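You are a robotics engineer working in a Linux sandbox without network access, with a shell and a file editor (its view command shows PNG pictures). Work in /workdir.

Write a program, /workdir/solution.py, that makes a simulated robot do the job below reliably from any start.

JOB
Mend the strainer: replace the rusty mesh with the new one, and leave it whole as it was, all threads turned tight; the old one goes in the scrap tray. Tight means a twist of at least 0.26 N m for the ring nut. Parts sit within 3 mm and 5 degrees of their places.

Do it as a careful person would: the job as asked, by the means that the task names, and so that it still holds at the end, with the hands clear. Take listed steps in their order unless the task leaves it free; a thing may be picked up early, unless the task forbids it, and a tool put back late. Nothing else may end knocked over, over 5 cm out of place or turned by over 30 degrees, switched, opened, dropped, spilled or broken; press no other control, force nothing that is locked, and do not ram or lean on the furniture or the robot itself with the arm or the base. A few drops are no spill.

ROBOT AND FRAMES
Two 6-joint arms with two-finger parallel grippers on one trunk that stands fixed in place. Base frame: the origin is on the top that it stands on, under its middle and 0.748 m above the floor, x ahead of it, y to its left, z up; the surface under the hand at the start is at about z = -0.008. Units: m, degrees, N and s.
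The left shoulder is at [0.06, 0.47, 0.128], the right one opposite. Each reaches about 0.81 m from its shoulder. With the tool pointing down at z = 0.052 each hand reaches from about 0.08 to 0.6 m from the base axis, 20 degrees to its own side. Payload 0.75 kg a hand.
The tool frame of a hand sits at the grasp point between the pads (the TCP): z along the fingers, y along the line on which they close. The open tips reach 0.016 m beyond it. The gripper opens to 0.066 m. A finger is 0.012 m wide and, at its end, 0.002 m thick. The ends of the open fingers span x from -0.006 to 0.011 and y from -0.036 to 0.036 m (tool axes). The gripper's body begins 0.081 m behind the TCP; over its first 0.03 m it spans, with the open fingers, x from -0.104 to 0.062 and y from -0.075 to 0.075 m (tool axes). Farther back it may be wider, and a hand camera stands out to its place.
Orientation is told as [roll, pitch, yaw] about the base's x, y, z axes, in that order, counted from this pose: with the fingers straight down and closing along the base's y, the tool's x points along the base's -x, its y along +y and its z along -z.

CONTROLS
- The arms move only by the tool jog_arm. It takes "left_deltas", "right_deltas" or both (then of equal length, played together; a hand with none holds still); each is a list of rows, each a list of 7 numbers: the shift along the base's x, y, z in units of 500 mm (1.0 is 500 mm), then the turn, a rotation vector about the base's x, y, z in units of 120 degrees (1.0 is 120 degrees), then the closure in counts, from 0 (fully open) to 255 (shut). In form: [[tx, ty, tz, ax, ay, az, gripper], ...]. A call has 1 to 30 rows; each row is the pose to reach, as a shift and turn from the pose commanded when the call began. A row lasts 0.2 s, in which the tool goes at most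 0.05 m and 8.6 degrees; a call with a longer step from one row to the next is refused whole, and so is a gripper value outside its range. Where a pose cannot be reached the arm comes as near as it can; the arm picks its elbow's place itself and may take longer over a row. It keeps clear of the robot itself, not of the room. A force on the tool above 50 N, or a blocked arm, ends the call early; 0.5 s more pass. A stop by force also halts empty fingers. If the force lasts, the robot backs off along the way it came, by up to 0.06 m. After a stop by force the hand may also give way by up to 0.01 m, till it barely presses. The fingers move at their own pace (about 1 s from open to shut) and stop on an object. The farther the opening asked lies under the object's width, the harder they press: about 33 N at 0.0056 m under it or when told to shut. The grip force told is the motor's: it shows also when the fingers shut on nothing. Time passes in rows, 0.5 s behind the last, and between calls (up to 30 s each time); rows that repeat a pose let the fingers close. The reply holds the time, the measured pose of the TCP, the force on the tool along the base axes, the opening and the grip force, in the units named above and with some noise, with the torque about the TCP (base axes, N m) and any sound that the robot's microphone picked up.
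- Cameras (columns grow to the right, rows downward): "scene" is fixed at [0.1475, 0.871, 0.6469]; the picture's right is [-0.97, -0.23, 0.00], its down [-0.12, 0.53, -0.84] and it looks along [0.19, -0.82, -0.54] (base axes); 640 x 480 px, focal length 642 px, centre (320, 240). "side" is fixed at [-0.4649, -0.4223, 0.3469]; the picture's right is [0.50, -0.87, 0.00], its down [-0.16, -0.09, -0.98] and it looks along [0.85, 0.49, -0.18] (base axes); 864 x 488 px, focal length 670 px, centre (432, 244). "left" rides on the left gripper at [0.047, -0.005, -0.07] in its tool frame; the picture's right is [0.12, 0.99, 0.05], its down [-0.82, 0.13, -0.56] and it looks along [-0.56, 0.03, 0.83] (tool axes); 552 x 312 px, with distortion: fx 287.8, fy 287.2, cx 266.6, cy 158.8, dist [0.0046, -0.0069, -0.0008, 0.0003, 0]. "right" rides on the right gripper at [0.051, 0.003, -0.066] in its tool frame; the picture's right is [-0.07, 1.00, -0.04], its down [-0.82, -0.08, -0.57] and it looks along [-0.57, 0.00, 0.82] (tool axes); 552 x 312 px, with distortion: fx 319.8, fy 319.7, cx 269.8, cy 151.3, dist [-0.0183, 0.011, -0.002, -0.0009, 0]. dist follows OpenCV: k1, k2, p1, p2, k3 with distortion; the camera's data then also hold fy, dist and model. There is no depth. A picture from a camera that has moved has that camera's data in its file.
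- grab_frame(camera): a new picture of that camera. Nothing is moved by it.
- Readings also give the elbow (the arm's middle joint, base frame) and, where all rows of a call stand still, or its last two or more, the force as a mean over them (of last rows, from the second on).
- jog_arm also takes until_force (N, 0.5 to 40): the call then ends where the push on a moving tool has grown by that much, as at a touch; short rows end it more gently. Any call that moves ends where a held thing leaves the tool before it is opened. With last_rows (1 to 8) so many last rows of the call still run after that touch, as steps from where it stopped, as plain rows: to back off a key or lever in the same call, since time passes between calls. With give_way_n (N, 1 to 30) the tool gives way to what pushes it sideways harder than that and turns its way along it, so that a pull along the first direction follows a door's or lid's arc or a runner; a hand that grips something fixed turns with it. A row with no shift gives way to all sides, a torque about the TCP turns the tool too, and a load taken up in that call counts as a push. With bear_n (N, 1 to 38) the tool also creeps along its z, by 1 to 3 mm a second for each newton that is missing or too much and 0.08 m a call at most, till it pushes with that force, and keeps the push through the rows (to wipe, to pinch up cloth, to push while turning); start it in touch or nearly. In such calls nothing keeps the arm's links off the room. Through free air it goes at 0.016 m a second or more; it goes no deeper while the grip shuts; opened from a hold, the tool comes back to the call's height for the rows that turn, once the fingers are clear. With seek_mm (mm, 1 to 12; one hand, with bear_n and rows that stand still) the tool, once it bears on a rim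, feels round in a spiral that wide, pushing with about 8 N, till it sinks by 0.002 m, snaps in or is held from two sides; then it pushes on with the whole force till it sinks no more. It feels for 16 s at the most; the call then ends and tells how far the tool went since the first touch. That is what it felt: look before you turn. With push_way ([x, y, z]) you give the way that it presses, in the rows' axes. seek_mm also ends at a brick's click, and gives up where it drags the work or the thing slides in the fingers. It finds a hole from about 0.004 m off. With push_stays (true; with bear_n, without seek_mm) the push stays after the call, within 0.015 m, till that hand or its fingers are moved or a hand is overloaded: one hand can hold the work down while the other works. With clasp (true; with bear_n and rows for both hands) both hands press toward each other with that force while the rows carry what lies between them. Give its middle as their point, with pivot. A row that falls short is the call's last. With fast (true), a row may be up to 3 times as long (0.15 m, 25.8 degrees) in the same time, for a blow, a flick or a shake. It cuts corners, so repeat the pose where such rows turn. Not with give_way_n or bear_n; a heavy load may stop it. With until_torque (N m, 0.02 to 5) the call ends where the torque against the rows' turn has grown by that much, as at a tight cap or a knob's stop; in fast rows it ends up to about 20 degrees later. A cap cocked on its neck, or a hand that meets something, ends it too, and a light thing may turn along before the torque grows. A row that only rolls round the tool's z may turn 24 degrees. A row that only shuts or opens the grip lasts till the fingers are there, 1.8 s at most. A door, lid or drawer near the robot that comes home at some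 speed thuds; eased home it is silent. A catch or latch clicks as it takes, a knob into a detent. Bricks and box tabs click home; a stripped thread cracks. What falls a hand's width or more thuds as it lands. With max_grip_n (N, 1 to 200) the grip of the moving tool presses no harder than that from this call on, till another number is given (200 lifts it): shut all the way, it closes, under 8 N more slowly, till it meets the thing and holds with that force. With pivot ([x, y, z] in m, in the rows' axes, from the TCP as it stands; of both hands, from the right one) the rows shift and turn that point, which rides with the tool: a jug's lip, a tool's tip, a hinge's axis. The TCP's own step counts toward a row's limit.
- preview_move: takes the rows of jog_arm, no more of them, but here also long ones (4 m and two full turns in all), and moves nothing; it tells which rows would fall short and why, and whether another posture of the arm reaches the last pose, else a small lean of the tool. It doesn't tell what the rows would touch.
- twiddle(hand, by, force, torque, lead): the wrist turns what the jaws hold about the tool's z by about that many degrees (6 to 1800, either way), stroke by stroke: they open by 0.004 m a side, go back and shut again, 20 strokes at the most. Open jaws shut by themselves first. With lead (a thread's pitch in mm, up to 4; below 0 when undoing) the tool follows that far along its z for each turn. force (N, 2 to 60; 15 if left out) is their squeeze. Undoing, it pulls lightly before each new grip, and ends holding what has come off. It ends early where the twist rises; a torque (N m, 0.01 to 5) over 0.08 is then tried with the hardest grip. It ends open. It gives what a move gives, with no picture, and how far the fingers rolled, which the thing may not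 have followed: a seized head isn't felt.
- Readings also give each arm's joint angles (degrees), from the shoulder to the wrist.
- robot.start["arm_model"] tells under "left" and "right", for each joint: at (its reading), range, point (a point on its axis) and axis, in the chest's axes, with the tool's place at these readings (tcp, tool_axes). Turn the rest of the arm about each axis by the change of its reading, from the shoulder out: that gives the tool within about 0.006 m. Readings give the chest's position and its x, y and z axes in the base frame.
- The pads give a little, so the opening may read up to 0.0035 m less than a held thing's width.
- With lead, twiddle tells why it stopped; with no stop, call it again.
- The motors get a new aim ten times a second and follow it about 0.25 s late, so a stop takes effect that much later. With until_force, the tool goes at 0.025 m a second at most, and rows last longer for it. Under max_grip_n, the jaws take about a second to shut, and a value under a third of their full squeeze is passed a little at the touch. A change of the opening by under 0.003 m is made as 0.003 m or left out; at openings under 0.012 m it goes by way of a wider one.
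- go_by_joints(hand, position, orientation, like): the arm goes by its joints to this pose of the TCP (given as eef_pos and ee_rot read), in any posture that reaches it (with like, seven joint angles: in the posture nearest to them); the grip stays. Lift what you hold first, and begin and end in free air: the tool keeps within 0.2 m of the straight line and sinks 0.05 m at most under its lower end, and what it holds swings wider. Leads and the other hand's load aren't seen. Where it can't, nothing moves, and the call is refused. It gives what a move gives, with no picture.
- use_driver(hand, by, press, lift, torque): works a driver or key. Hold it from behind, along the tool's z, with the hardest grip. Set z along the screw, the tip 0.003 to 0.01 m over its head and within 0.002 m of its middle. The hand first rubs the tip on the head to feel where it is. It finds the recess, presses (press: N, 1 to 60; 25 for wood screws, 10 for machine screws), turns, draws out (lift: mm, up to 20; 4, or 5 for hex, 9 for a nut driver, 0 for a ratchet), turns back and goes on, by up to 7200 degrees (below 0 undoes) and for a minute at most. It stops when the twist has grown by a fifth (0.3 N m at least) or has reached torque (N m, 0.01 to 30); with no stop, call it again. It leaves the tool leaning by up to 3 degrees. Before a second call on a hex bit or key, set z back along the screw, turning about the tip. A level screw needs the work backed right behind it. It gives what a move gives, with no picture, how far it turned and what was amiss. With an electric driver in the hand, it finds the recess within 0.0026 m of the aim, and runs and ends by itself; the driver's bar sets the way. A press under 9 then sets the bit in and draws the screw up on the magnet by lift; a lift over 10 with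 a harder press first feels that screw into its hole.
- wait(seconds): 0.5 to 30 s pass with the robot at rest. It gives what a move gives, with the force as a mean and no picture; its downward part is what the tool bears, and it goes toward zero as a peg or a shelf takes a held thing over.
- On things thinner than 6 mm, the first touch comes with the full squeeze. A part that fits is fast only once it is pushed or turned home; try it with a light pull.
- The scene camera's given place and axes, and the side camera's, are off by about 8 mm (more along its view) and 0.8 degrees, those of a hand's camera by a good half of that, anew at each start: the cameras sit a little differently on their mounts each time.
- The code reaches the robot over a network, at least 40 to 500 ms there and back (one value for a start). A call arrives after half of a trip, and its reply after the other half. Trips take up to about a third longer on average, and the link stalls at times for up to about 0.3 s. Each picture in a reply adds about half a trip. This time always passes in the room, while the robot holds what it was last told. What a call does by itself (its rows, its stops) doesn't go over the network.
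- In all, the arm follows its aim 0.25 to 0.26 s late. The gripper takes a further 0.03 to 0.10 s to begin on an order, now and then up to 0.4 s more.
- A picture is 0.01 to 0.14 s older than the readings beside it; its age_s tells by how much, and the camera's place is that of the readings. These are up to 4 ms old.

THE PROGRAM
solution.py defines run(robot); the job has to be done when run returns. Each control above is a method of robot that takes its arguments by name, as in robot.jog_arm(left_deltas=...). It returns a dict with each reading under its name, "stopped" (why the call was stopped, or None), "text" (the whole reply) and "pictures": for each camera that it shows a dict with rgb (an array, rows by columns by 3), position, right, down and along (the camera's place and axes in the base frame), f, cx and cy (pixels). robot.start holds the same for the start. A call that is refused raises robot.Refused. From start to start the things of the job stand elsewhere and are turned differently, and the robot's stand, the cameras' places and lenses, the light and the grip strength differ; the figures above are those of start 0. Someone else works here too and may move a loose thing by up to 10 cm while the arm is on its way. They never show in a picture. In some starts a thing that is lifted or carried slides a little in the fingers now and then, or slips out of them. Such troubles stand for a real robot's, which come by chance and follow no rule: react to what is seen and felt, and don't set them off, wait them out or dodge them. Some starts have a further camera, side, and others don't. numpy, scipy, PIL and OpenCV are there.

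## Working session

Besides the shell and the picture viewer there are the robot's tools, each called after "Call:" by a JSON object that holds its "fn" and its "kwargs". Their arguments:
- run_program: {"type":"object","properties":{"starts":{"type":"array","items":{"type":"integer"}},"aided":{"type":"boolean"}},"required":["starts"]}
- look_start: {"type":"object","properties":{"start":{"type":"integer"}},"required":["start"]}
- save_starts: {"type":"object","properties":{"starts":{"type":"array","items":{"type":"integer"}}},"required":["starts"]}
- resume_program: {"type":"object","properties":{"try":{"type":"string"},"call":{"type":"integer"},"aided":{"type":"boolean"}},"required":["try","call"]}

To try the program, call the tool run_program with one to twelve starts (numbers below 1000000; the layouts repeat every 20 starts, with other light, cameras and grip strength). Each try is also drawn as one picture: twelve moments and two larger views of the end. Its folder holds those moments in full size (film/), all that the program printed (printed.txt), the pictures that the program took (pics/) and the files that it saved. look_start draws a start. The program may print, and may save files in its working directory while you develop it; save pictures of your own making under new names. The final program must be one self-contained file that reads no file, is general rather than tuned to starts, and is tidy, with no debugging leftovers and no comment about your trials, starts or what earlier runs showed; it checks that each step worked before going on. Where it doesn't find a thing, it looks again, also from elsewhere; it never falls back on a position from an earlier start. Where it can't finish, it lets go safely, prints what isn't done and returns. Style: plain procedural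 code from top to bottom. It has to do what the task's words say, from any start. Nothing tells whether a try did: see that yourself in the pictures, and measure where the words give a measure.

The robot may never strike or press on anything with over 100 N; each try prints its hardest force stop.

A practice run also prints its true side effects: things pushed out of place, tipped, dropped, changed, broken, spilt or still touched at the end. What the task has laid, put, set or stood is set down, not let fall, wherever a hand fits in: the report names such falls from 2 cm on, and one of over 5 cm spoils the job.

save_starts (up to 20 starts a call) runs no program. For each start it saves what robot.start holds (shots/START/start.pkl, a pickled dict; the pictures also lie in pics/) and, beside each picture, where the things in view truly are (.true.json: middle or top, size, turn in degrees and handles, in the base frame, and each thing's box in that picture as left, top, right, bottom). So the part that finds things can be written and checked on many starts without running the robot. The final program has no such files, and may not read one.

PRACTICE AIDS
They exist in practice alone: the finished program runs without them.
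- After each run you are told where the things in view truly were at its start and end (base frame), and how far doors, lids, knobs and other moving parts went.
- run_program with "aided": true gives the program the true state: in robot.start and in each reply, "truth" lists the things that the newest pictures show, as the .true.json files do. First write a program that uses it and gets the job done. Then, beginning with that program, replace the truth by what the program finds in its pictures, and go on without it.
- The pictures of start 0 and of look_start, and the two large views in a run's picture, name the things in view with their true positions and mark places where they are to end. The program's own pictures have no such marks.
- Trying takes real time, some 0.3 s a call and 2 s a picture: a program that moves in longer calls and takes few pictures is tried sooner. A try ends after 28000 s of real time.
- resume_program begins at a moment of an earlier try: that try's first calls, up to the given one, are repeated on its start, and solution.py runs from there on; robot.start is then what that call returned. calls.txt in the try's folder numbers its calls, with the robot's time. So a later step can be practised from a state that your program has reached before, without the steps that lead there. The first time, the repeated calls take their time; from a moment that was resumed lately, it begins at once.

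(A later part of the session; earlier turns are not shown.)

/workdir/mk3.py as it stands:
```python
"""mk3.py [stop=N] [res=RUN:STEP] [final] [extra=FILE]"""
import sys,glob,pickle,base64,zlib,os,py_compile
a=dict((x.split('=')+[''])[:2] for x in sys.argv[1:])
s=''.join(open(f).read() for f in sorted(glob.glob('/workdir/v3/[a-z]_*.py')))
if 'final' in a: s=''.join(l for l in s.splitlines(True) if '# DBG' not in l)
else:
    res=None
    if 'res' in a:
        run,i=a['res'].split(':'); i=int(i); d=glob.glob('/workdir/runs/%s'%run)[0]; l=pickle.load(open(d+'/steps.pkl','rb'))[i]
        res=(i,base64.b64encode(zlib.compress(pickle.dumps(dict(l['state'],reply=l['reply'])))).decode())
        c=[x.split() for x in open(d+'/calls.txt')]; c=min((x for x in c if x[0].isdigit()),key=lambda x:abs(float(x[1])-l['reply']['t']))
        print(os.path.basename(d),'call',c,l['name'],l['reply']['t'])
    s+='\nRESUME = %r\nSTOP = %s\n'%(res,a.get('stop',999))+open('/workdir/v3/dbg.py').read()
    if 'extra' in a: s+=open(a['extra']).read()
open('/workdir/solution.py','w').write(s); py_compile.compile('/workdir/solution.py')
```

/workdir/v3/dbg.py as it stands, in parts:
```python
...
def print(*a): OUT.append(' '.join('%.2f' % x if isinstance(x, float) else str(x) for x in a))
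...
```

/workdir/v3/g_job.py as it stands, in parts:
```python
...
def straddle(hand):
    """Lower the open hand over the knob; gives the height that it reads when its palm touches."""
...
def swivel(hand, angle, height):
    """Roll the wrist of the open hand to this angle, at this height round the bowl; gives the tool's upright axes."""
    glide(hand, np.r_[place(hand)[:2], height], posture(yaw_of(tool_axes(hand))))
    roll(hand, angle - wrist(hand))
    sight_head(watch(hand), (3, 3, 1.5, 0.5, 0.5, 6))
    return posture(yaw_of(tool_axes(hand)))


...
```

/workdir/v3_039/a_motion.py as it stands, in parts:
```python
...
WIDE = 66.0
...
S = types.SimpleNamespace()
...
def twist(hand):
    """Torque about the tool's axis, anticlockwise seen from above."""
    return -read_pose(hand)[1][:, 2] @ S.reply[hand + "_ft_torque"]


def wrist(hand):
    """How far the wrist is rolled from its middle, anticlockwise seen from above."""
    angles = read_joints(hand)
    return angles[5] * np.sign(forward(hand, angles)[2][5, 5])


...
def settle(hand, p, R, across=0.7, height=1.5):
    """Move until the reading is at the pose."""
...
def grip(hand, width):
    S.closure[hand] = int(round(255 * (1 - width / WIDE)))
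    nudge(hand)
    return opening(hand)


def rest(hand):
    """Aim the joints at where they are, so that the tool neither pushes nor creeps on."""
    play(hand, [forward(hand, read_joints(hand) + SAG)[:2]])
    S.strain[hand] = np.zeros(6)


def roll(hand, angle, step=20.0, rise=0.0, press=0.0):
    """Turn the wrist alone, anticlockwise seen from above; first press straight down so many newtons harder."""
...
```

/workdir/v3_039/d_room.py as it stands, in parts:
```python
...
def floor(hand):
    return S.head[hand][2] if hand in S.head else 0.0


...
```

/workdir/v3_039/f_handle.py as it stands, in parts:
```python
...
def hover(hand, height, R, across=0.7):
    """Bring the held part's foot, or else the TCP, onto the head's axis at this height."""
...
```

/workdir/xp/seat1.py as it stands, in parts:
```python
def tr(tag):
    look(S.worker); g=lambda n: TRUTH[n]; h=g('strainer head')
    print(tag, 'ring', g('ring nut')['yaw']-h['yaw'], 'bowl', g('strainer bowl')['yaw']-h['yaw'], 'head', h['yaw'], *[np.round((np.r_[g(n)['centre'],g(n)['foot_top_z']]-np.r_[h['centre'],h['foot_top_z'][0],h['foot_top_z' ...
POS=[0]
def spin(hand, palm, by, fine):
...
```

View /tmp/m.png

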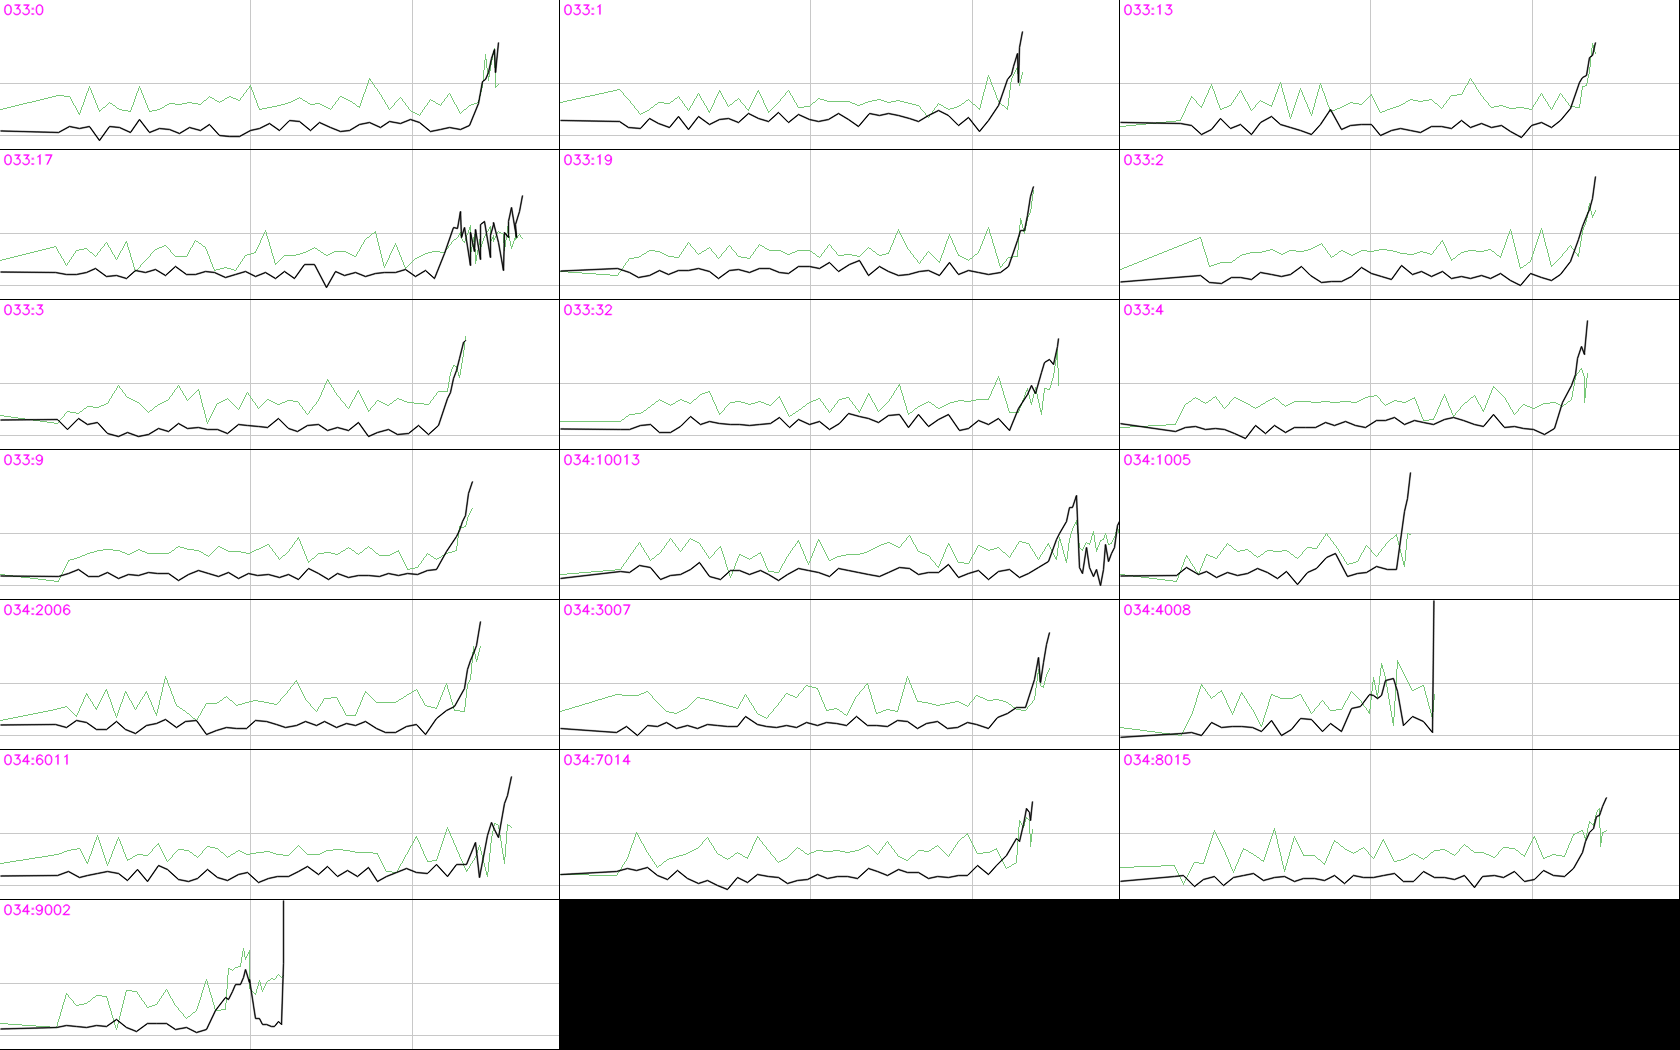

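```bash
cd /workdir && cat xp/seat1.py xp/seat2.py; for d in runs/036_start0 runs/036_start3 runs/037_start0 runs/037_start3; do echo == $d; grep -v '^grip\|^skew\|^#\|File\|~~~' $d/out.txt | cut -c1-500 | head -30; done; cat runs/033_start1/printed.txt | head -20
```

```text
def tr(tag):
    look(S.worker); g=lambda n: TRUTH[n]; h=g('strainer head')
    print(tag, 'ring', g('ring nut')['yaw']-h['yaw'], 'bowl', g('strainer bowl')['yaw']-h['yaw'], 'head', h['yaw'], *[np.round((np.r_[g(n)['centre'],g(n)['foot_top_z']]-np.r_[h['centre'],h['foot_top_z'][0],h['foot_top_z'][0]])*1000) for n in ('ring nut','strainer bowl')])
POS=[0]
def spin(hand, palm, by, fine):
    "turn by so many degrees; fine steps where |POS|<fine"
    sg=np.sign(by); goal=POS[0]+by; rec=[]
    while (goal-POS[0])*sg>3:
        S.stack['ring']=min(53,46.8+max(POS[0],0)/180)
        grip_ring(hand, -sg*STROKE, palm+3.3+0.5*(S.stack['ring']-46.8))
        bear(hand, 10)
        while (goal-POS[0])*sg>3 and wrist(hand)*sg<STROKE:
            near=POS[0]<fine
            st=(1.5 if abs(twist(hand))>.17 else 3) if near else min(40,abs(goal-POS[0]))
            POS[0]+=turn_ring(hand, sg*st, 15, 15 if near else 8)
            if near: rec.append('%.0f:%.2f'%(POS[0],twist(hand)))
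            if sg<0 and twist(hand)>.48 or place(hand)[2]<palm+1: 
                if twist(hand)>.48: goal=POS[0]
                break
        leave_ring(hand)
    print(by,*rec); tr('pos %.0f'%POS[0])
def open_up():
    hand=S.worker; palm=straddle(hand); tr('start')
    spin(hand,palm,-150,200)
    spin(hand,palm,90,200)
    spin(hand,palm,-250,200)
    spin(hand,palm,500,20)
    spin(hand,palm,-700,70)
    spin(hand,palm,1400,20)
    POS[0]=1080
    spin(hand,palm,-1300,70)
    raise SystemError

def tr(tag):
    look(S.worker); g=lambda n: TRUTH[n]; h=g('strainer head')
    print(tag, 'ring', wrap(g('ring nut')['yaw']-h['yaw']), 'bowl', wrap(g('strainer bowl')['yaw']-h['yaw']), 'knob', wrap(g('drain knob')['yaw']-h['yaw']),'head', h['yaw'], *[np.round((np.r_[g(n)['centre'],g(n)['foot_top_z']]-np.r_[h['centre'],h['foot_top_z'][0],h['foot_top_z'][0]])*1000) for n in ('strainer bowl','drain knob')])
def loosen(hand,palm):
    grip_ring(hand,-100,palm+3.3); bear(hand,15)
    rec=[]
    for a in (2,2,2,2,2,5,5,30,50,50,50): turn_ring(hand,a,15,15 if a<10 else 8); rec.append('%.2f'%twist(hand))
    leave_ring(hand); print('  loosen',*rec[:7])
def tighten(hand,palm):
    grip_ring(hand,150,palm+3.6); bear(hand,8); rec=[]
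    for a in (50,50,50,20): turn_ring(hand,-a,15,8)
    n=0
    while wrist(hand)>-160 and n<3:
        turn_ring(hand,-3 if twist(hand)<.16 else -1.5,15,12); n+=twist(hand)>.22
        if twist(hand)>.13: rec.append('%.0f:%.2f'%(wrist(hand)+50,twist(hand)))
    leave_ring(hand); print('  tighten',*rec)
def neutral(hand,h):
    R=posture(yaw_of(tool_axes(hand))); glide(hand,np.r_[place(hand)[:2],floor(hand)+95],R); roll(hand,-wrist(hand)); R=posture(yaw_of(tool_axes(hand)))
    sight_head(watch(hand), (3, 3, 1.5, 0.5, 0.5, 6)); hover(hand,h,R,.7); return R
def a_none(hand): pass
def a_turn(hand):
    neutral(hand,93); grip(hand,0); roll(hand,40,10); rest(hand); grip(hand,WIDE)
def a_grip(hand):
    neutral(hand,93); grip(hand,0); rest(hand); grip(hand,WIDE)
def a_lift(hand):
    neutral(hand,93); grip(hand,0); bear(hand,-6); print('  F',support(hand)); rest(hand); grip(hand,WIDE)
def a_press(hand,f=40):
    R=neutral(hand,83); feel(hand,S.head[hand]+60*UP,R,f); nudge(hand,rows=5); print('  F',support(hand)); ease(hand); glide(hand,place(hand)+10*UP,R)
def a_press15(hand): a_press(hand,15)
def a_wiggle(hand):
    R=neutral(hand,93); grip(hand,0); bear(hand,10); p,Q=S.aim[hand]
    play(hand,[(p+r*about_z(a*60)[:,0],Q) for a,r in enumerate(np.linspace(3,0,28))]); rest(hand); grip(hand,WIDE)
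def open_up():
    hand=S.worker; palm=straddle(hand); tr('start')
    k=int(round(S.robot.start['left_eef_pos'][0]*1e4))%2
    for act in [(a_press15,a_grip,a_turn,a_press,a_lift,a_press,a_wiggle,a_none),(a_lift,a_press15,a_press,a_turn,a_wiggle,a_grip,a_press,a_none)][k]:
        loosen(hand,palm); act(hand); tr('  acted'); tighten(hand,palm); tr(act.__name__)
    raise SystemError
== runs/036_start0
palm [ 0.3 -0.5 76.2]
start ring 0.00 bowl 0.00 head -91.00 [ 0.  0. 27. 47. 66.] [  0.  -1.  68.  50. 146.]
-150 -1:0.37 -3:0.32 -5:0.19 -6:0.26 -8:0.26 -9:0.40 -10:0.35 -12:0.32 -13:0.35 -15:0.21 -17:0.26 -18:0.35 -18:0.58
pos -18 ring 0.00 bowl 0.00 head -92.00 [ 0.  0. 27. 47. 66.] [  0.   0.  68.  50. 145.]
90 -17:-0.32 -15:-0.35 -14:-0.32 -12:-0.29 -10:-0.07 -7:-0.01 -4:-0.03 -1:-0.07 2:-0.02 5:-0.14 8:-0.07 11:-0.06 14:-0.07 17:-0.03 20:0.01 23:-0.06 26:-0.05 29:-0.04 32:-0.02 35:-0.07 38:-0.08 41:-0.07 44:-0.05 47:-0.05 50:-0.07 53:-0.03 56:-0.06 59:-0.07 62:-0.07 65:-0.04 68:-0.06 71:-0.05
pos 71 ring 89.00 bowl 0.00 head -92.00 [ 0.  0. 27. 48. 67.] [  0.   0.  68.  50. 145.]
-250 68:0.03 66:0.05 63:0.05 60:0.05 57:0.06 54:0.03 51:0.03 48:0.05 45:0.08 42:-0.00 39:0.02 36:0.01 33:0.05 29:0.04 26:0.03 24:0.01 21:0.08 18:0.01 15:0.03 12:0.08 8:0.05 6:0.10 3:0.15 -1:0.04 -3:0.04 -6:0.03 -10:0.04 -13:0.04 -14:0.31 -16:0.29 -17:0.26 -19:0.30 -20:0.46 -22:0.38 -24:0.29 -24:0.61
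pos -24 ring 0.00 bowl 0.00 head -92.00 [ 0.  0. 27. 47. 66.] [  0.  -1.  68.  50. 145.]
500 -22:-0.32 -21:-0.33 -19:-0.32 -18:-0.30 -16:-0.07 -12:-0.04 -9:-0.04 -7:-0.05 -4:-0.05 -1:-0.14 2:-0.08 5:-0.11 8:-0.03 12:-0.04 15:-0.03 17:-0.06 21:-0.03
pos 476 ring 140.00 bowl 0.00 head -92.00 [ 0.  0. 30. 50. 69.] [  0.   0.  68.  50. 145.]
-700 34:0.03 31:0.06 28:0.06 25:0.06 22:0.00 19:0.03 16:-0.01 13:-0.01 10:0.02 7:0.03 4:0.02 1:0.03 -2:0.14 -5:0.02 -8:0.02 -11:0.05 -14:0.02 -17:-0.00 -19:0.27 -21:0.33 -22:0.34 -24:0.31 -24:0.43 -27:0.18 -29:0.27 -29:0.60
pos -29 ring 0.00 bowl 0.00 head -93.00 [ 0.  0. 27. 47. 66.] [  0.   0.  68.  50. 145.]
1400 -28:-0.32 -26:-0.31 -25:-0.32 -23:-0.35 -20:-0.04 -17:-0.06 -15:-0.01 -11:-0.04 -8:-0.06 -5:-0.10 -3:-0.11 1:-0.05 4:-0.05 7:-0.06 9:-0.06 13:-0.03 16:-0.04 19:-0.07 21:-0.07
pos 1371 ring -42.00 bowl 1.00 head -95.00 [ 0.  0. 33. 53. 72.] [  0.   0.  68.  50. 145.]
-1300 40:0.04 37:0.02 34:0.02 31:0.06 28:0.02 25:0.00 22:0.03 19:0.06 16:0.08 13:0.04 10:0.03 7:0.04 4:0.05 0:0.05 -3:0.05 -5:0.04 -8:0.03 -11:0.04 -14:0.03 -18:0.01 -20:0.04 -24:0.05 -27:0.03 -29:0.03 -33:0.05 -36:0.02 -39:0.05 -42:0.05 -44:0.29 -44:0.62
pos -44 ring 272.00 bowl 1.00 head -95.00 [ 0.  0. 27. 47. 66.] [  0.   0.  68.  50. 145.]
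END Traceback (most recent call last):
    try: _run(robot)
    if stuck or not attempt(step, *arguments):
    return _attempt(step, *arguments)
    step(*arguments)
    raise SystemError
SystemError

== runs/036_start3
palm [ 0.5 -1.1 76.5]
start ring 1.00 bowl 1.00 head -91.00 [ 0.  0. 26. 47. 66.] [  0.   0.  68.  50. 145.]
-150 -0:0.62
pos -0 ring 0.00 bowl 0.00 head -90.00 [ 0.  0. 26. 47. 66.] [  0.  -1.  68.  50. 145.]
90 1:-0.23 3:-0.28 4:-0.24 6:-0.27 8:-0.06 11:-0.05 14:-0.07 17:-0.04 20:-0.05 23:-0.10 26:-0.09 29:-0.02 32:-0.06 35:-0.06 38:-0.02 41:-0.03 44:-0.04 47:-0.08 50:-0.02 54:-0.04 56:-0.04 59:-0.09 63:-0.03 65:-0.07 68:-0.08 71:-0.02 74:-0.04 77:-0.02 80:-0.01 83:-0.04 86:-0.09 89:-0.05
pos 89 ring 89.00 bowl 0.00 head -90.00 [ 0.  0. 27. 47. 66.] [  0.   0.  68.  50. 145.]
-250 87:0.03 83:0.01 80:0.04 77:0.06 75:0.07 71:0.08 68:0.04 66:0.03 62:0.03 59:0.05 57:0.05 53:0.04 50:0.07 47:0.07 44:0.05 41:0.08 38:0.05 35:0.03 32:0.08 29:0.06 27:0.08 24:0.10 21:0.08 18:0.09 14:0.01 11:0.04 8:0.03 6:0.05 3:0.29 2:0.26 0:0.23 -1:0.30 -1:0.56
pos -1 ring 0.00 bowl 0.00 head -90.00 [ 0.  0. 26. 47. 66.] [  0.   0.  68.  50. 145.]
500 0:-0.27 2:-0.24 3:-0.30 5:-0.27 7:-0.05 10:-0.07 13:-0.10 15:-0.06 19:-0.08 22:-0.11
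pos 499 ring 139.00 bowl 0.00 head -89.00 [ 0.  0. 29. 50. 69.] [  0.   0.  68.  50. 145.]
-700 56:0.05 54:0.05 51:0.06 47:0.07 44:0.04 41:0.03 38:0.01 35:0.01 33:0.03 30:0.05 26:0.03 24:0.08 21:0.07 17:0.02 14:0.04 11:0.04 9:0.04 6:0.18 4:0.22 3:0.28 2:0.23 0:0.26 -1:0.27 -3:0.30 -3:0.59
pos -3 ring 0.00 bowl 0.00 head -91.00 [ 0.  0. 26. 47. 66.] [  0.   0.  68.  50. 145.]
1400 -1:-0.25 0:-0.28 2:-0.25 3:-0.27 5:-0.25 7:-0.01 10:-0.07 13:-0.09 16:-0.03 18:-0.14 22:-0.10
pos 1397 ring -32.00 bowl 0.00 head -88.00 [ 0.  1. 32. 53. 72.] [  0.   0.  68.  50. 145.]
-1300 40:0.01 37:0.07 34:0.08 30:0.07 27:0.03 24:0.06 22:0.04 19:0.05 16:0.06 13:0.05 9:0.02 7:0.08 4:0.09 1:0.14 -2:0.18 -4:0.18 -5:0.16 -8:0.21 -10:0.01 -13:0.03 -16:0.05 -19:0.03 -22:-0.01 -25:0.01 -25:0.70
pos -25 ring -54.00 bowl 0.00 head -90.00 [ 0.  0. 26. 47. 66.] [  0.   0.  68.  50. 145.]
END Traceback (most recent call last):
    try: _run(robot)
    if stuck or not attempt(step, *arguments):
    return _attempt(step, *arguments)
    step(*arguments)
    raise SystemError
SystemError

== runs/037_start0
palm [ 0.6 -1.4 76.3]
start ring 0.00 bowl 0.00 knob 0.00 head -91.00 [  0.  -2.  68.  50. 146.] [  0.  -2. 112. 134. 150.]
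  loosen -0.14 -0.02 -0.05 -0.05 -0.08 -0.04 -0.05
  F -3.50
  acted ring -160.00 bowl 0.00 knob 0.00 head -91.00 [  0.  -1.  68.  50. 145.] [  0.  -1. 112. 134. 150.]
  tighten -75:0.17 -76:0.27 -77:0.29 -79:0.28
a_lift ring -79.00 bowl 0.00 knob 0.00 head -91.00 [  0.   0.  68.  50. 145.] [  0.   0. 112. 134. 150.]
  loosen -0.22 -0.20 -0.19 -0.14 -0.04 -0.08 -0.08
  F 16.00
  acted ring 118.00 bowl 0.00 knob 0.00 head -91.00 [  0.   0.  68.  50. 145.] [  0.   0. 112. 134. 150.]
  tighten 6:0.18 5:0.20 3:0.20 2:0.26 1:0.31 -1:0.37
a_press15 ring -80.00 bowl 0.00 knob 0.00 head -91.00 [ -1.   0.  68.  50. 145.] [ -1.   0. 112. 134. 150.]
  loosen -0.30 -0.30 -0.28 -0.35 -0.28 -0.10 -0.07
  F 35.90
  acted ring 112.00 bowl 0.00 knob 0.00 head -91.00 [  0.   0.  68.  50. 145.] [  0.   0. 112. 134. 150.]
  tighten 30:0.74 29:0.88 28:0.90
a_press ring 0.00 bowl 4.00 knob 4.00 head -128.00 [  0.   0.  68.  50. 145.] [  0.   0. 112. 134. 150.]
  loosen -0.03 -0.02 -0.08 -0.08 -0.06 -0.09 -0.04
  acted ring -159.00 bowl 44.00 knob 44.00 head -128.00 [  0.   0.  68.  50. 145.] [  0.   0. 112. 134. 150.]
  tighten 15:0.21 13:0.22 12:0.24 10:0.26 9:0.24
a_turn ring 10.00 bowl 43.00 knob 44.00 head -128.00 [  0.   0.  68.  50. 145.] [  0.   0. 112. 134. 150.]
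  loosen -0.28 -0.24 -0.22 -0.20 -0.06 -0.07 -0.04
  acted ring -152.00 bowl 43.00 knob 44.00 head -128.00 [  0.  -1.  68.  50. 145.] [  0.  -1. 112. 134. 150.]
  tighten -84:0.18 -85:0.19 -87:0.25 -88:0.30 -89:0.38
a_wiggle ring -80.00 bowl 44.00 knob 44.00 head -129.00 [  0.  -1.  68.  50. 145.] [  0.  -1. 112. 134. 150.]
  loosen -0.30 -0.27 -0.16 -0.11 -0.06 -0.08 -0.06
  acted ring 119.00 bowl 44.00 knob 44.00 head -129.00 [ -1.   0.  68.  50. 145.] [ -1.   0. 112. 134. 150.]
  tighten 5:0.15 3:0.21 2:0.23 0:0.33 -1:0.40
a_grip ring -80.00 bowl 44.00 knob 44.00 head -130.00 [ -1.  -1.  68.  50. 145.] [ -1.  -1. 112. 134. 150.]
  loosen -0.31 -0.20 -0.24 -0.10 -0.07 -0.08 -0.11
== runs/037_start3
palm [ 0.7 -0.1 76.6]
start ring 1.00 bowl 1.00 knob 1.00 head -91.00 [  1.   0.  68.  50. 145.] [  1.   0. 111. 133. 150.]
  loosen -0.28 -0.29 -0.26 -0.24 -0.06 -0.04 -0.04
  F 16.80
  acted ring -162.00 bowl -1.00 knob -1.00 head -90.00 [  0.   0.  68.  50. 145.] [  0.   0. 111. 133. 149.]
  tighten 3:0.29 1:0.22 -0:0.27
a_press15 ring 0.00 bowl -1.00 knob -1.00 head -91.00 [  1.   0.  68.  50. 145.] [  1.   0. 111. 133. 149.]
  loosen -0.24 -0.28 -0.26 -0.02 -0.08 -0.06 -0.07
  acted ring -160.00 bowl -1.00 knob -1.00 head -91.00 [ -1.   0.  68.  50. 145.] [ -1.   0. 111. 133. 149.]
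  tighten -75:0.13 -78:0.26 -79:0.32 -81:0.34
a_grip ring -80.00 bowl -1.00 knob 0.00 head -92.00 [ -1.  -1.  68.  50. 145.] [ -1.  -1. 111. 133. 149.]
  loosen -0.31 -0.21 -0.18 -0.10 -0.09 -0.09 -0.02
  acted ring 118.00 bowl 39.00 knob 39.00 head -92.00 [  0.  -1.  68.  50. 145.] [  0.  -1. 111. 133. 149.]
  tighten 2:0.14 -0:0.26 -2:0.30 -3:0.39
a_turn ring -80.00 bowl 39.00 knob 39.00 head -96.00 [ -1.   0.  68.  50. 145.] [ -1.   0. 111. 133. 149.]
  loosen -0.34 -0.29 -0.17 -0.13 -0.07 -0.04 -0.02
  F 36.80
  acted ring 119.00 bowl 38.00 knob 40.00 head -96.00 [  0.   0.  68.  50. 145.] [  0.   0. 111. 133. 149.]
  tighten 31:1.00 31:1.24 29:1.26
a_press ring -22.00 bowl 38.00 knob 40.00 head -124.00 [  0.   0.  68.  50. 145.] [  0.   0. 111. 133. 149.]
  loosen -0.00 -0.03 -0.05 -0.06 -0.01 -0.05 -0.04
  F -5.40
  acted ring 178.00 bowl 38.00 knob 41.00 head -124.00 [  0.   0.  68.  50. 145.] [  0.   0. 111. 133. 149.]
  tighten -54:0.18 -55:0.20 -57:0.26 -58:0.28 -59:0.33
a_lift ring -80.00 bowl 38.00 knob 41.00 head -125.00 [ -1.   0.  68.  50. 145.] [ -1.   0. 111. 133. 149.]
  loosen -0.31 -0.23 -0.15 -0.09 -0.05 -0.06 -0.08
  F 40.40
  acted ring 119.00 bowl 37.00 knob 41.00 head -125.00 [  0.   0.  68.  50. 145.] [  0.   0. 111. 133. 149.]
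  tighten 31:1.10 30:1.00 28:0.97
a_press ring 0.00 bowl 38.00 knob 41.00 head -171.00 [  0.   0.  68.  50. 145.] [  0.   0. 111. 133. 149.]
 steps 11 t 984.1 L 107 M 490
```

```bash
cd /workdir && python3 - <<'E'
s=open('xp/seat1.py').read().split('def open_up')[0]
s=s.replace("if near: rec.append('%.0f:%.2f'%(POS[0],twist(hand)))","if near and abs(twist(hand))>.12: rec.append('%.0f:%.2f'%(POS[0],twist(hand)))").replace("15 if near else 8","11 if near else 8")
s+='''
def fast(hand,palm):
    R=swivel(hand,0,palm+16); hover(hand,palm+14-floor(hand),R,.5); rest(hand); grip(hand,0); rec=[]
    for i in range(8):
        roll(hand,-1.5); rec.append('%.1f:%.2f'%(wrist(hand),twist(hand)))
        if twist(hand)>.4: break
    rest(hand); grip(hand,WIDE); print('fast',*rec); tr('fast')
def open_up():
    hand=S.worker; palm=straddle(hand); tr('start')
    spin(hand,palm,1400,20)
    POS[0]=1080
    spin(hand,palm,-1300,50)
    spin(hand,palm,60,200)
    spin(hand,palm,-200,200)
    spin(hand,palm,60,200)
    spin(hand,palm,-200,200)
    fast(hand,palm)
    spin(hand,palm,200,50)
    fast(hand,palm)
    R=swivel(hand,0,palm+16); settle(hand,np.r_[(S.head[hand]+2*R[:,1])[:2],palm+12],R); grip(hand,39); grip(hand,WIDE)
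    spin(hand,palm,-400,50)
    fast(hand,palm)
    S.reply=S.robot.wait(seconds=30)
    spin(hand,palm,100,200)
    raise SystemError
'''
open('xp/seat7.py','w').write(s)
E
python3 mk3.py extra=xp/seat7.py
```

```text
(no output)
```

Call:
{"fn": "run_program", "kwargs": {"starts": [0,1,3,4], "aided": true}}

```text
start 0: the program ran to its end; ended at 949 s after 726 calls; force stops 0; side effects: none; picture: runs/042_start0/film.png
truly, at the start (base frame, m): new mesh middle [0.179, -0.057, 0.028], turned 170.0 degrees; swirl plug middle [0.251, 0.028, 0.104], turned -91.0 degrees; strainer bowl middle [0.251, 0.028, 0.098], turned -91.0 degrees; ring nut middle [0.251, 0.028, 0.057], turned -91.0 degrees; drain knob middle [0.251, 0.028, 0.142], turned -91.0 degrees; rusty mesh middle [0.251, 0.028, 0.074], turned -91.0 degrees; scrap top [0.351, -0.157, 0.004], turned 83.0 degrees; strainer head middle [0.251, 0.028, 0.03], turned -91.0 degrees; strainer board middle [0.312, 0.033, -0.004], turned -95.0 degrees; scrap tray middle [0.351, -0.157, 0.011], turned 83.0 degrees; teal t-shirt middle [0.581, -0.168, 0.024], its own corners (two of the hem, then the upper outer ends) [[0.66, -0.171, -0.006], [0.587, -0.172, -0.006], [0.541, -0.065, -0.007], [0.628, -0.249, -0.007]], the middle of its top edge [0.499, -0.137, -0.003], 20% lying open; strainer leaflet middle [0.627, 0.222, 0.125], turned -100.0 degrees
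truly, at the end (base frame, m): new mesh middle [0.178, -0.055, 0.028], turned 170.0 degrees; swirl plug middle [0.25, 0.038, 0.104], turned -97.0 degrees; strainer bowl middle [0.25, 0.039, 0.098], turned -120.0 degrees; ring nut middle [0.25, 0.038, 0.057], turned -138.0 degrees; drain knob middle [0.25, 0.039, 0.142], turned -120.0 degrees; rusty mesh middle [0.25, 0.038, 0.074], turned -97.0 degrees; scrap top [0.35, -0.155, 0.004], turned 83.0 degrees; strainer head middle [0.25, 0.038, 0.03], turned -97.0 degrees; strainer board middle [0.312, 0.036, -0.004], turned -96.0 degrees; scrap tray middle [0.35, -0.155, 0.011], turned 83.0 degrees; teal t-shirt middle [0.581, -0.168, 0.024], its own corners (two of the hem, then the upper outer ends) [[0.66, -0.171, -0.006], [0.587, -0.172, -0.006], [0.541, -0.065, -0.007], [0.628, -0.249, -0.007]], the middle of its top edge [0.499, -0.137, -0.003], 20% lying open; folded teal t-shirt middle [0.517, -0.446, 0.028], turned 85.0 degrees; folded teal t-shirt middle [0.516, -0.441, 0.006], turned 84.0 degrees; strainer leaflet middle [0.627, 0.222, 0.125], turned -100.0 degrees; linen tray middle [0.517, -0.443, -0.002], turned 85.0 degrees
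END  steps 2 t 948.9 L 89 M 636

start 1: the program ran to its end; ended at 1039 s after 667 calls; force stops 0; side effects: none; picture: runs/042_start1/film.png
truly, at the start (base frame, m): new mesh middle [0.253, -0.095, 0.035], turned 156.0 degrees; swirl plug middle [0.211, 0.106, 0.112], turned -94.0 degrees; strainer bowl middle [0.211, 0.106, 0.105], turned -94.0 degrees; ring nut middle [0.211, 0.106, 0.064], turned -94.0 degrees; drain knob middle [0.211, 0.106, 0.149], turned -94.0 degrees; rusty mesh middle [0.211, 0.106, 0.081], turned -94.0 degrees; scrap top [0.361, -0.063, 0.012], turned 101.0 degrees; scrap tray middle [0.361, -0.063, 0.019], turned 101.0 degrees; strainer leaflet middle [0.529, 0.331, 0.132], turned -85.0 degrees; strainer head middle [0.211, 0.106, 0.038], turned -94.0 degrees; strainer board middle [0.282, 0.099, 0.004], turned -79.0 degrees; teal t-shirt middle [0.598, -0.015, 0.032], its own corners (two of the hem, then the upper outer ends) [[0.674, 0.005, 0.001], [0.605, -0.017, 0.001], [0.53, 0.072, 0.001], [0.667, -0.08, 0.001]], the middle of its top edge [0.511, -0.009, 0.005], 20% lying open
truly, at the end (base frame, m): new mesh middle [0.252, -0.092, 0.035], turned 156.0 degrees; swirl plug middle [0.206, 0.12, 0.112], turned -97.0 degrees; strainer bowl middle [0.206, 0.119, 0.105], turned -120.0 degrees; ring nut middle [0.206, 0.12, 0.064], turned -137.0 degrees; drain knob middle [0.206, 0.119, 0.149], turned -120.0 degrees; rusty mesh middle [0.206, 0.12, 0.081], turned -97.0 degrees; scrap top [0.359, -0.061, 0.012], turned 101.0 degrees; strainer head middle [0.206, 0.12, 0.038], turned -97.0 degrees; strainer board middle [0.281, 0.102, 0.004], turned -79.0 degrees; scrap tray middle [0.359, -0.061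, 0.019], turned 101.0 degrees; sock airer board middle [0.194, 0.082, -0.254], turned -79.0 degrees; strainer leaflet middle [0.529, 0.331, 0.132], turned -85.0 degrees; teal t-shirt middle [0.598, -0.015, 0.032], its own corners (two of the hem, then the upper outer ends) [[0.674, 0.005, 0.001], [0.605, -0.017, 0.001], [0.53, 0.072, 0.001], [0.667, -0.08, 0.001]], the middle of its top edge [0.511, -0.009, 0.005], 20% lying open; sock airer arm middle [0.162, 0.393, -0.245], turned -79.0 degrees; sock airer arm middle [0.103, 0.381, -0.245], turned -79.0 degrees; sock airer arm middle [0.221, 0.405, -0.245], turned -79.0 degrees
END  steps 2 t 1038.3 L 86 M 580

start 3: the program ran to its end; ended at 818 s after 673 calls; force stops 0; side effects: none; picture: runs/042_start3/film.png
truly, at the start (base frame, m): new mesh middle [0.17, 0.067, 0.029], turned 51.0 degrees; swirl plug middle [0.259, 0.061, 0.105], turned -91.0 degrees; strainer bowl middle [0.259, 0.061, 0.099], turned -91.0 degrees; ring nut middle [0.259, 0.061, 0.057], turned -91.0 degrees; drain knob middle [0.259, 0.061, 0.142], turned -91.0 degrees; rusty mesh middle [0.259, 0.061, 0.075], turned -91.0 degrees; scrap top [0.374, -0.094, 0.005], turned -16.0 degrees; strainer head middle [0.259, 0.061, 0.031], turned -91.0 degrees; scrap tray middle [0.374, -0.094, 0.012], turned -16.0 degrees; strainer board middle [0.316, 0.061, -0.003], turned -85.0 degrees; strainer leaflet middle [0.59, 0.322, 0.126], turned -78.0 degrees; teal t-shirt middle [0.617, -0.088, 0.025], its own corners (two of the hem, then the upper outer ends) [[0.696, -0.076, -0.006], [0.625, -0.091, -0.006], [0.56, 0.006, -0.006], [0.679, -0.16, -0.006]], the middle of its top edge [0.532, -0.072, -0.002], 20%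 lying open
truly, at the end (base frame, m): new mesh middle [0.169, 0.073, 0.029], turned 51.0 degrees; swirl plug middle [0.25, 0.087, 0.105], turned -98.0 degrees; strainer bowl middle [0.251, 0.088, 0.099], turned -120.0 degrees; ring nut middle [0.25, 0.087, 0.057], turned -132.0 degrees; drain knob middle [0.251, 0.088, 0.142], turned -120.0 degrees; rusty mesh middle [0.25, 0.087, 0.075], turned -98.0 degrees; scrap top [0.373, -0.089, 0.005], turned -16.0 degrees; strainer head middle [0.25, 0.087, 0.031], turned -97.0 degrees; strainer board middle [0.316, 0.066, -0.003], turned -85.0 degrees; scrap tray middle [0.373, -0.089, 0.012], turned -16.0 degrees; strainer leaflet middle [0.59, 0.322, 0.126], turned -78.0 degrees; teal t-shirt middle [0.617, -0.088, 0.025], its own corners (two of the hem, then the upper outer ends) [[0.696, -0.076, -0.006], [0.625, -0.091, -0.006], [0.56, 0.006, -0.006], [0.679, -0.16, -0.006]], the middle of its top edge [0.532, -0.072, -0.002], 20% lying open
END  steps 2 t 817.5 L 82 M 590

start 4: the program ran to its end; ended at 1020 s after 755 calls; force stops 0; side effects: none; picture: runs/042_start4/film.png
truly, at the start (base frame, m): new mesh middle [0.171, -0.18, 0.028], turned -144.0 degrees; swirl plug middle [0.239, 0.008, 0.104], turned -105.0 degrees; strainer bowl middle [0.239, 0.008, 0.098], turned -105.0 degrees; ring nut middle [0.239, 0.008, 0.057], turned -105.0 degrees; drain knob middle [0.239, 0.008, 0.141], turned -105.0 degrees; rusty mesh middle [0.239, 0.008, 0.074], turned -105.0 degrees; scrap top [0.287, -0.153, 0.004], turned 2.0 degrees; strainer head middle [0.239, 0.008, 0.03], turned -105.0 degrees; scrap tray middle [0.287, -0.153, 0.011], turned 2.0 degrees; strainer board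 middle [0.302, 0.014, -0.004], turned -96.0 degrees; teal t-shirt middle [0.568, -0.19, 0.024], its own corners (two of the hem, then the upper outer ends) [[0.647, -0.194, -0.006], [0.575, -0.194, -0.007], [0.53, -0.087, -0.007], [0.614, -0.272, -0.007]], the middle of its top edge [0.487, -0.158, -0.003], 20% lying open; strainer leaflet middle [0.616, 0.18, 0.125], turned -93.0 degrees; folded teal t-shirt middle [0.501, -0.468, 0.027], turned 85.0 degrees; folded teal t-shirt middle [0.5, -0.462, 0.006], turned 83.0 degrees; linen tray middle [0.501, -0.465, -0.002], turned 84.0 degrees
truly, at the end (base frame, m): new mesh middle [0.17, -0.174, 0.028], turned -145.0 degrees; swirl plug middle [0.245, 0.039, 0.104], turned -106.0 degrees; strainer bowl middle [0.245, 0.039, 0.098], turned -118.0 degrees; ring nut middle [0.245, 0.039, 0.057], turned -161.0 degrees; drain knob middle [0.245, 0.039, 0.141], turned -118.0 degrees; rusty mesh middle [0.245, 0.039, 0.074], turned -106.0 degrees; scrap top [0.287, -0.147, 0.004], turned 2.0 degrees; strainer head middle [0.245, 0.039, 0.03], turned -106.0 degrees; strainer board middle [0.302, 0.02, -0.004], turned -96.0 degrees; scrap tray middle [0.287, -0.147, 0.011], turned 2.0 degrees; folded teal t-shirt middle [0.501, -0.468, 0.027], turned 85.0 degrees; strainer leaflet middle [0.616, 0.18, 0.125], turned -93.0 degrees; teal t-shirt middle [0.568, -0.19, 0.024], its own corners (two of the hem, then the upper outer ends) [[0.647, -0.194, -0.006], [0.575, -0.194, -0.007], [0.53, -0.087, -0.007], [0.614, -0.272, -0.007]], the middle of its top edge [0.487, -0.158, -0.003], 20% lying open; folded teal t-shirt middle [0.5, -0.462, 0.006], turned 83.0 degrees; linen tray middle [0.501, -0.465, -0.002], turned 84.0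 degrees
END  steps 2 t 1019.7 L 94 M 660
```

```bash
cd /workdir && for d in runs/042*; do echo == $d; grep -v '^grip\|^skew\|^#\|File\|~~~' $d/out.txt | sed 's/\[.*//' | cut -c1-400; done
```

```text
== runs/042_start0
palm 
start ring 0.00 bowl 0.00 head -91.00 
1400 1:-0.31 3:-0.31 4:-0.32 6:-0.31 7:-0.30 22:-0.13
pos 1400 ring -41.00 bowl 0.00 head -89.00 
-1300 4:0.16 -16:0.29 -16:0.53
pos -16 ring -56.00 bowl 0.00 head -90.00 
60 -15:-0.34 3:-0.15
pos 42 ring 3.00 bowl 0.00 head -88.00 
-200 4:0.12 1:0.15 -17:0.19 -18:0.34 -19:0.38 -20:0.57
pos -20 ring -56.00 bowl 0.00 head -88.00 
60 -19:-0.30 -2:-0.19 -0:-0.16 3:-0.14 9:-0.13
pos 39 ring 4.00 bowl 0.00 head -88.00 
-200 1:0.13 -3:0.14 -20:0.13 -22:0.42 -23:0.53
pos -23 ring -57.00 bowl -1.00 head -88.00 
fast -0.2:0.07 -1.6:0.07 -3.2:0.02 -4.7:-0.01 -6.0:0.05 -7.7:0.06 -9.5:0.09 -10.6:0.05
fast ring -57.00 bowl -12.00 head -88.00 
200 -9:-0.21 44:-0.12
pos 177 ring 145.00 bowl -12.00 head -88.00 
fast -0.6:0.03 -1.9:0.02 -3.8:0.02 -5.0:0.02 -6.5:-0.01 -8.2:0.01 -9.5:0.04 -11.4:-0.01
fast ring 145.00 bowl -24.00 head -88.00 
-400 -99:0.15 -102:0.17 -104:0.29 -106:0.33 -107:0.40 -109:0.45 -110:0.46 -112:0.40 -114:0.27 -115:0.36 -116:0.49
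pos -116 ring 219.00 bowl -24.00 head -89.00 
fast 1.1:0.09 0.1:0.27 -1.7:0.27 -2.5:0.40 -4.4:0.27 -6.0:0.14 -7.7:0.22 -9.1:0.26
fast ring 220.00 bowl -24.00 head -97.00 
100 -115:-0.48 -113:-0.44 -111:-0.32 -110:-0.30 -108:-0.20 -106:-0.18
pos -17 ring -41.00 bowl -23.00 head -97.00 
END 
== runs/042_start1
palm 
start ring 0.00 bowl 0.00 head -94.00 
1400 2:-0.33 3:-0.34 4:-0.37 6:-0.37 7:-0.38 13:-0.14 22:-0.18
pos 1401 ring -40.00 bowl 0.00 head -96.00 
-1300 9:0.14 7:0.15 4:0.18 2:0.19 -11:0.16 -13:0.36 -15:0.33 -15:0.63
pos -15 ring -56.00 bowl 0.00 head -96.00 
60 -14:-0.34 -12:-0.36 2:-0.20 4:-0.18 5:-0.18 6:-0.15
pos 43 ring 3.00 bowl 1.00 head -96.00 
-200 5:0.13 2:0.17 1:0.22 -13:0.28 -14:0.33 -15:0.32 -17:0.36 -17:0.62
pos -17 ring -56.00 bowl 0.00 head -96.00 
60 -16:-0.32 -14:-0.33 -13:-0.34 1:-0.19 3:-0.19 5:-0.16 20:-0.12
pos 41 ring 2.00 bowl 0.00 head -96.00 
-200 6:0.17 4:0.13 2:0.20 -0:0.21 -14:0.22 -15:0.34 -16:0.33 -18:0.31 -18:0.55
pos -18 ring -56.00 bowl 0.00 head -96.00 
fast 0.6:0.04 -0.7:0.02 -2.3:0.10 -3.8:0.09 -5.6:0.07 -6.9:0.07 -8.6:0.00 -9.7:0.01
fast ring -56.00 bowl -11.00 head -96.00 
200
pos 182 ring 144.00 bowl -11.00 head -96.00 
fast -0.6:0.12 -1.9:0.13 -3.9:0.08 -4.9:0.13 -7.0:0.08 -8.3:0.08 -10.3:0.07 -11.3:0.03
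fast ring 144.00 bowl -23.00 head -96.00 
-400 -94:0.18 -96:0.21 -97:0.26 -98:0.32 -100:0.35 -101:0.39 -102:0.45 -103:0.48
pos -103 ring 220.00 bowl -22.00 head -97.00 
fast -0.8:0.35 -1.9:0.50
fast ring 219.00 bowl -23.00 head -97.00 
100 -102:-0.44 -100:-0.35 -98:-0.27 -97:-0.22 -95:-0.23 -93:-0.17
pos -3 ring -40.00 bowl -23.00 head -97.00 
END 
== runs/042_start3
palm 
start ring 0.00 bowl 1.00 head -91.00 
1400
pos 1400 ring -29.00 bowl 0.00 head -92.00 
-1300 -2:0.13 -5:0.18 -7:0.20 -32:0.23 -32:0.58
pos -32 ring -58.00 bowl 0.00 head -97.00 
60 -6:-0.23 -5:-0.20 -3:-0.14
pos 28 ring 1.00 bowl 1.00 head -97.00 
-200 -4:0.16 -8:0.23 -9:0.19 -33:0.54
pos -33 ring -58.00 bowl 0.00 head -97.00 
60 -7:-0.22 -5:-0.18 -4:-0.19 -3:-0.13
pos 25 ring 0.00 bowl 1.00 head -97.00 
-200 -4:0.22 -6:0.22 -7:0.27 -9:0.24 -32:0.64
pos -32 ring -57.00 bowl 0.00 head -97.00 
fast 0.2:0.02 -1.3:0.04 -2.6:0.07 -4.1:0.04 -5.6:0.06 -7.0:0.03 -8.8:0.03 -10.3:-0.01
fast ring -57.00 bowl -11.00 head -97.00 
200
pos 168 ring 137.00 bowl -11.00 head -97.00 
fast -0.7:0.01 -2.1:0.04 -3.4:0.06 -5.1:0.06 -6.3:0.09 -8.0:0.08 -9.2:0.08 -10.8:0.08
fast ring 137.00 bowl -23.00 head -97.00 
-400 -89:0.18 -90:0.23 -92:0.27 -93:0.32 -95:0.40 -96:0.44 -97:0.50
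pos -97 ring 232.00 bowl -23.00 head -98.00 
fast -0.7:0.23 -0.8:0.61
fast ring 232.00 bowl -23.00 head -98.00 
100 -96:-0.28 -95:-0.39 -93:-0.40 -92:-0.37 -90:-0.30 -88:-0.21 -87:-0.24 -85:-0.12
pos 0 ring -35.00 bowl -23.00 head -97.00 
END 
== runs/042_start4
palm 
start ring 0.00 bowl 0.00 head -105.00 
1400 1:-0.28 3:-0.32 5:-0.30 6:-0.34 7:-0.35 8:-0.41 10:-0.37 12:-0.38 13:-0.41 15:-0.35
pos 1400 ring -55.00 bowl 1.00 head -96.00 
-1300 -92:0.19 -93:0.22 -94:0.30 -95:0.28 -97:0.34 -98:0.36 -100:0.44 -101:0.35 -102:0.49
pos -102 ring 205.00 bowl 0.00 head -95.00 
60 -101:-0.19 -100:-0.42 -98:-0.39 -96:-0.36 -95:-0.34 -94:-0.37 -92:-0.38 -90:-0.35 -89:-0.38 -87:-0.26 -85:-0.22 -84:-0.19 -82:-0.15
pos -43 ring 254.00 bowl 0.00 head -95.00 
-200 -84:0.20 -86:0.23 -87:0.24 -88:0.33 -90:0.38 -91:0.40 -92:0.49
pos -92 ring 205.00 bowl 1.00 head -95.00 
60 -91:-0.30 -90:-0.44 -89:-0.39 -87:-0.30 -85:-0.32 -83:-0.26 -81:-0.19 -80:-0.16
pos -35 ring 259.00 bowl 0.00 head -94.00 
-200 -78:0.16 -81:0.24 -83:0.27 -84:0.30 -85:0.36 -86:0.38 -88:0.49
pos -88 ring 205.00 bowl 1.00 head -95.00 
fast 1.7:0.28 0.4:0.30 -1.1:0.39 -2.2:0.39 -3.8:0.42
fast ring 204.00 bowl 0.00 head -100.00 
200 -87:-0.35 -86:-0.37 -84:-0.34 -83:-0.42 -81:-0.38 -79:-0.32 -78:-0.29 -76:-0.26 -75:-0.24 -73:-0.17 47:-0.13
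pos 111 ring 39.00 bowl 1.00 head -100.00 
fast -0.4:0.04 -1.8:0.03 -3.4:0.10 -5.1:-0.03 -6.3:-0.04 -8.0:-0.01 -9.4:0.02 -10.9:0.01
fast ring 39.00 bowl -11.00 head -100.00 
-400 -76:0.14 -79:0.21 -80:0.26 -81:0.30 -83:0.36 -85:0.42 -86:0.47 -87:0.53
pos -87 ring 205.00 bowl -12.00 head -100.00 
fast 0.8:0.37 -1.0:0.26 -2.1:0.32 -4.1:0.25 -5.1:0.42
fast ring 205.00 bowl -12.00 head -106.00 
100 -86:-0.43 -84:-0.36 -83:-0.35 -81:-0.23 -80:-0.20 -78:-0.16
pos 13 ring -55.00 bowl -12.00 head -106.00 
END 
```

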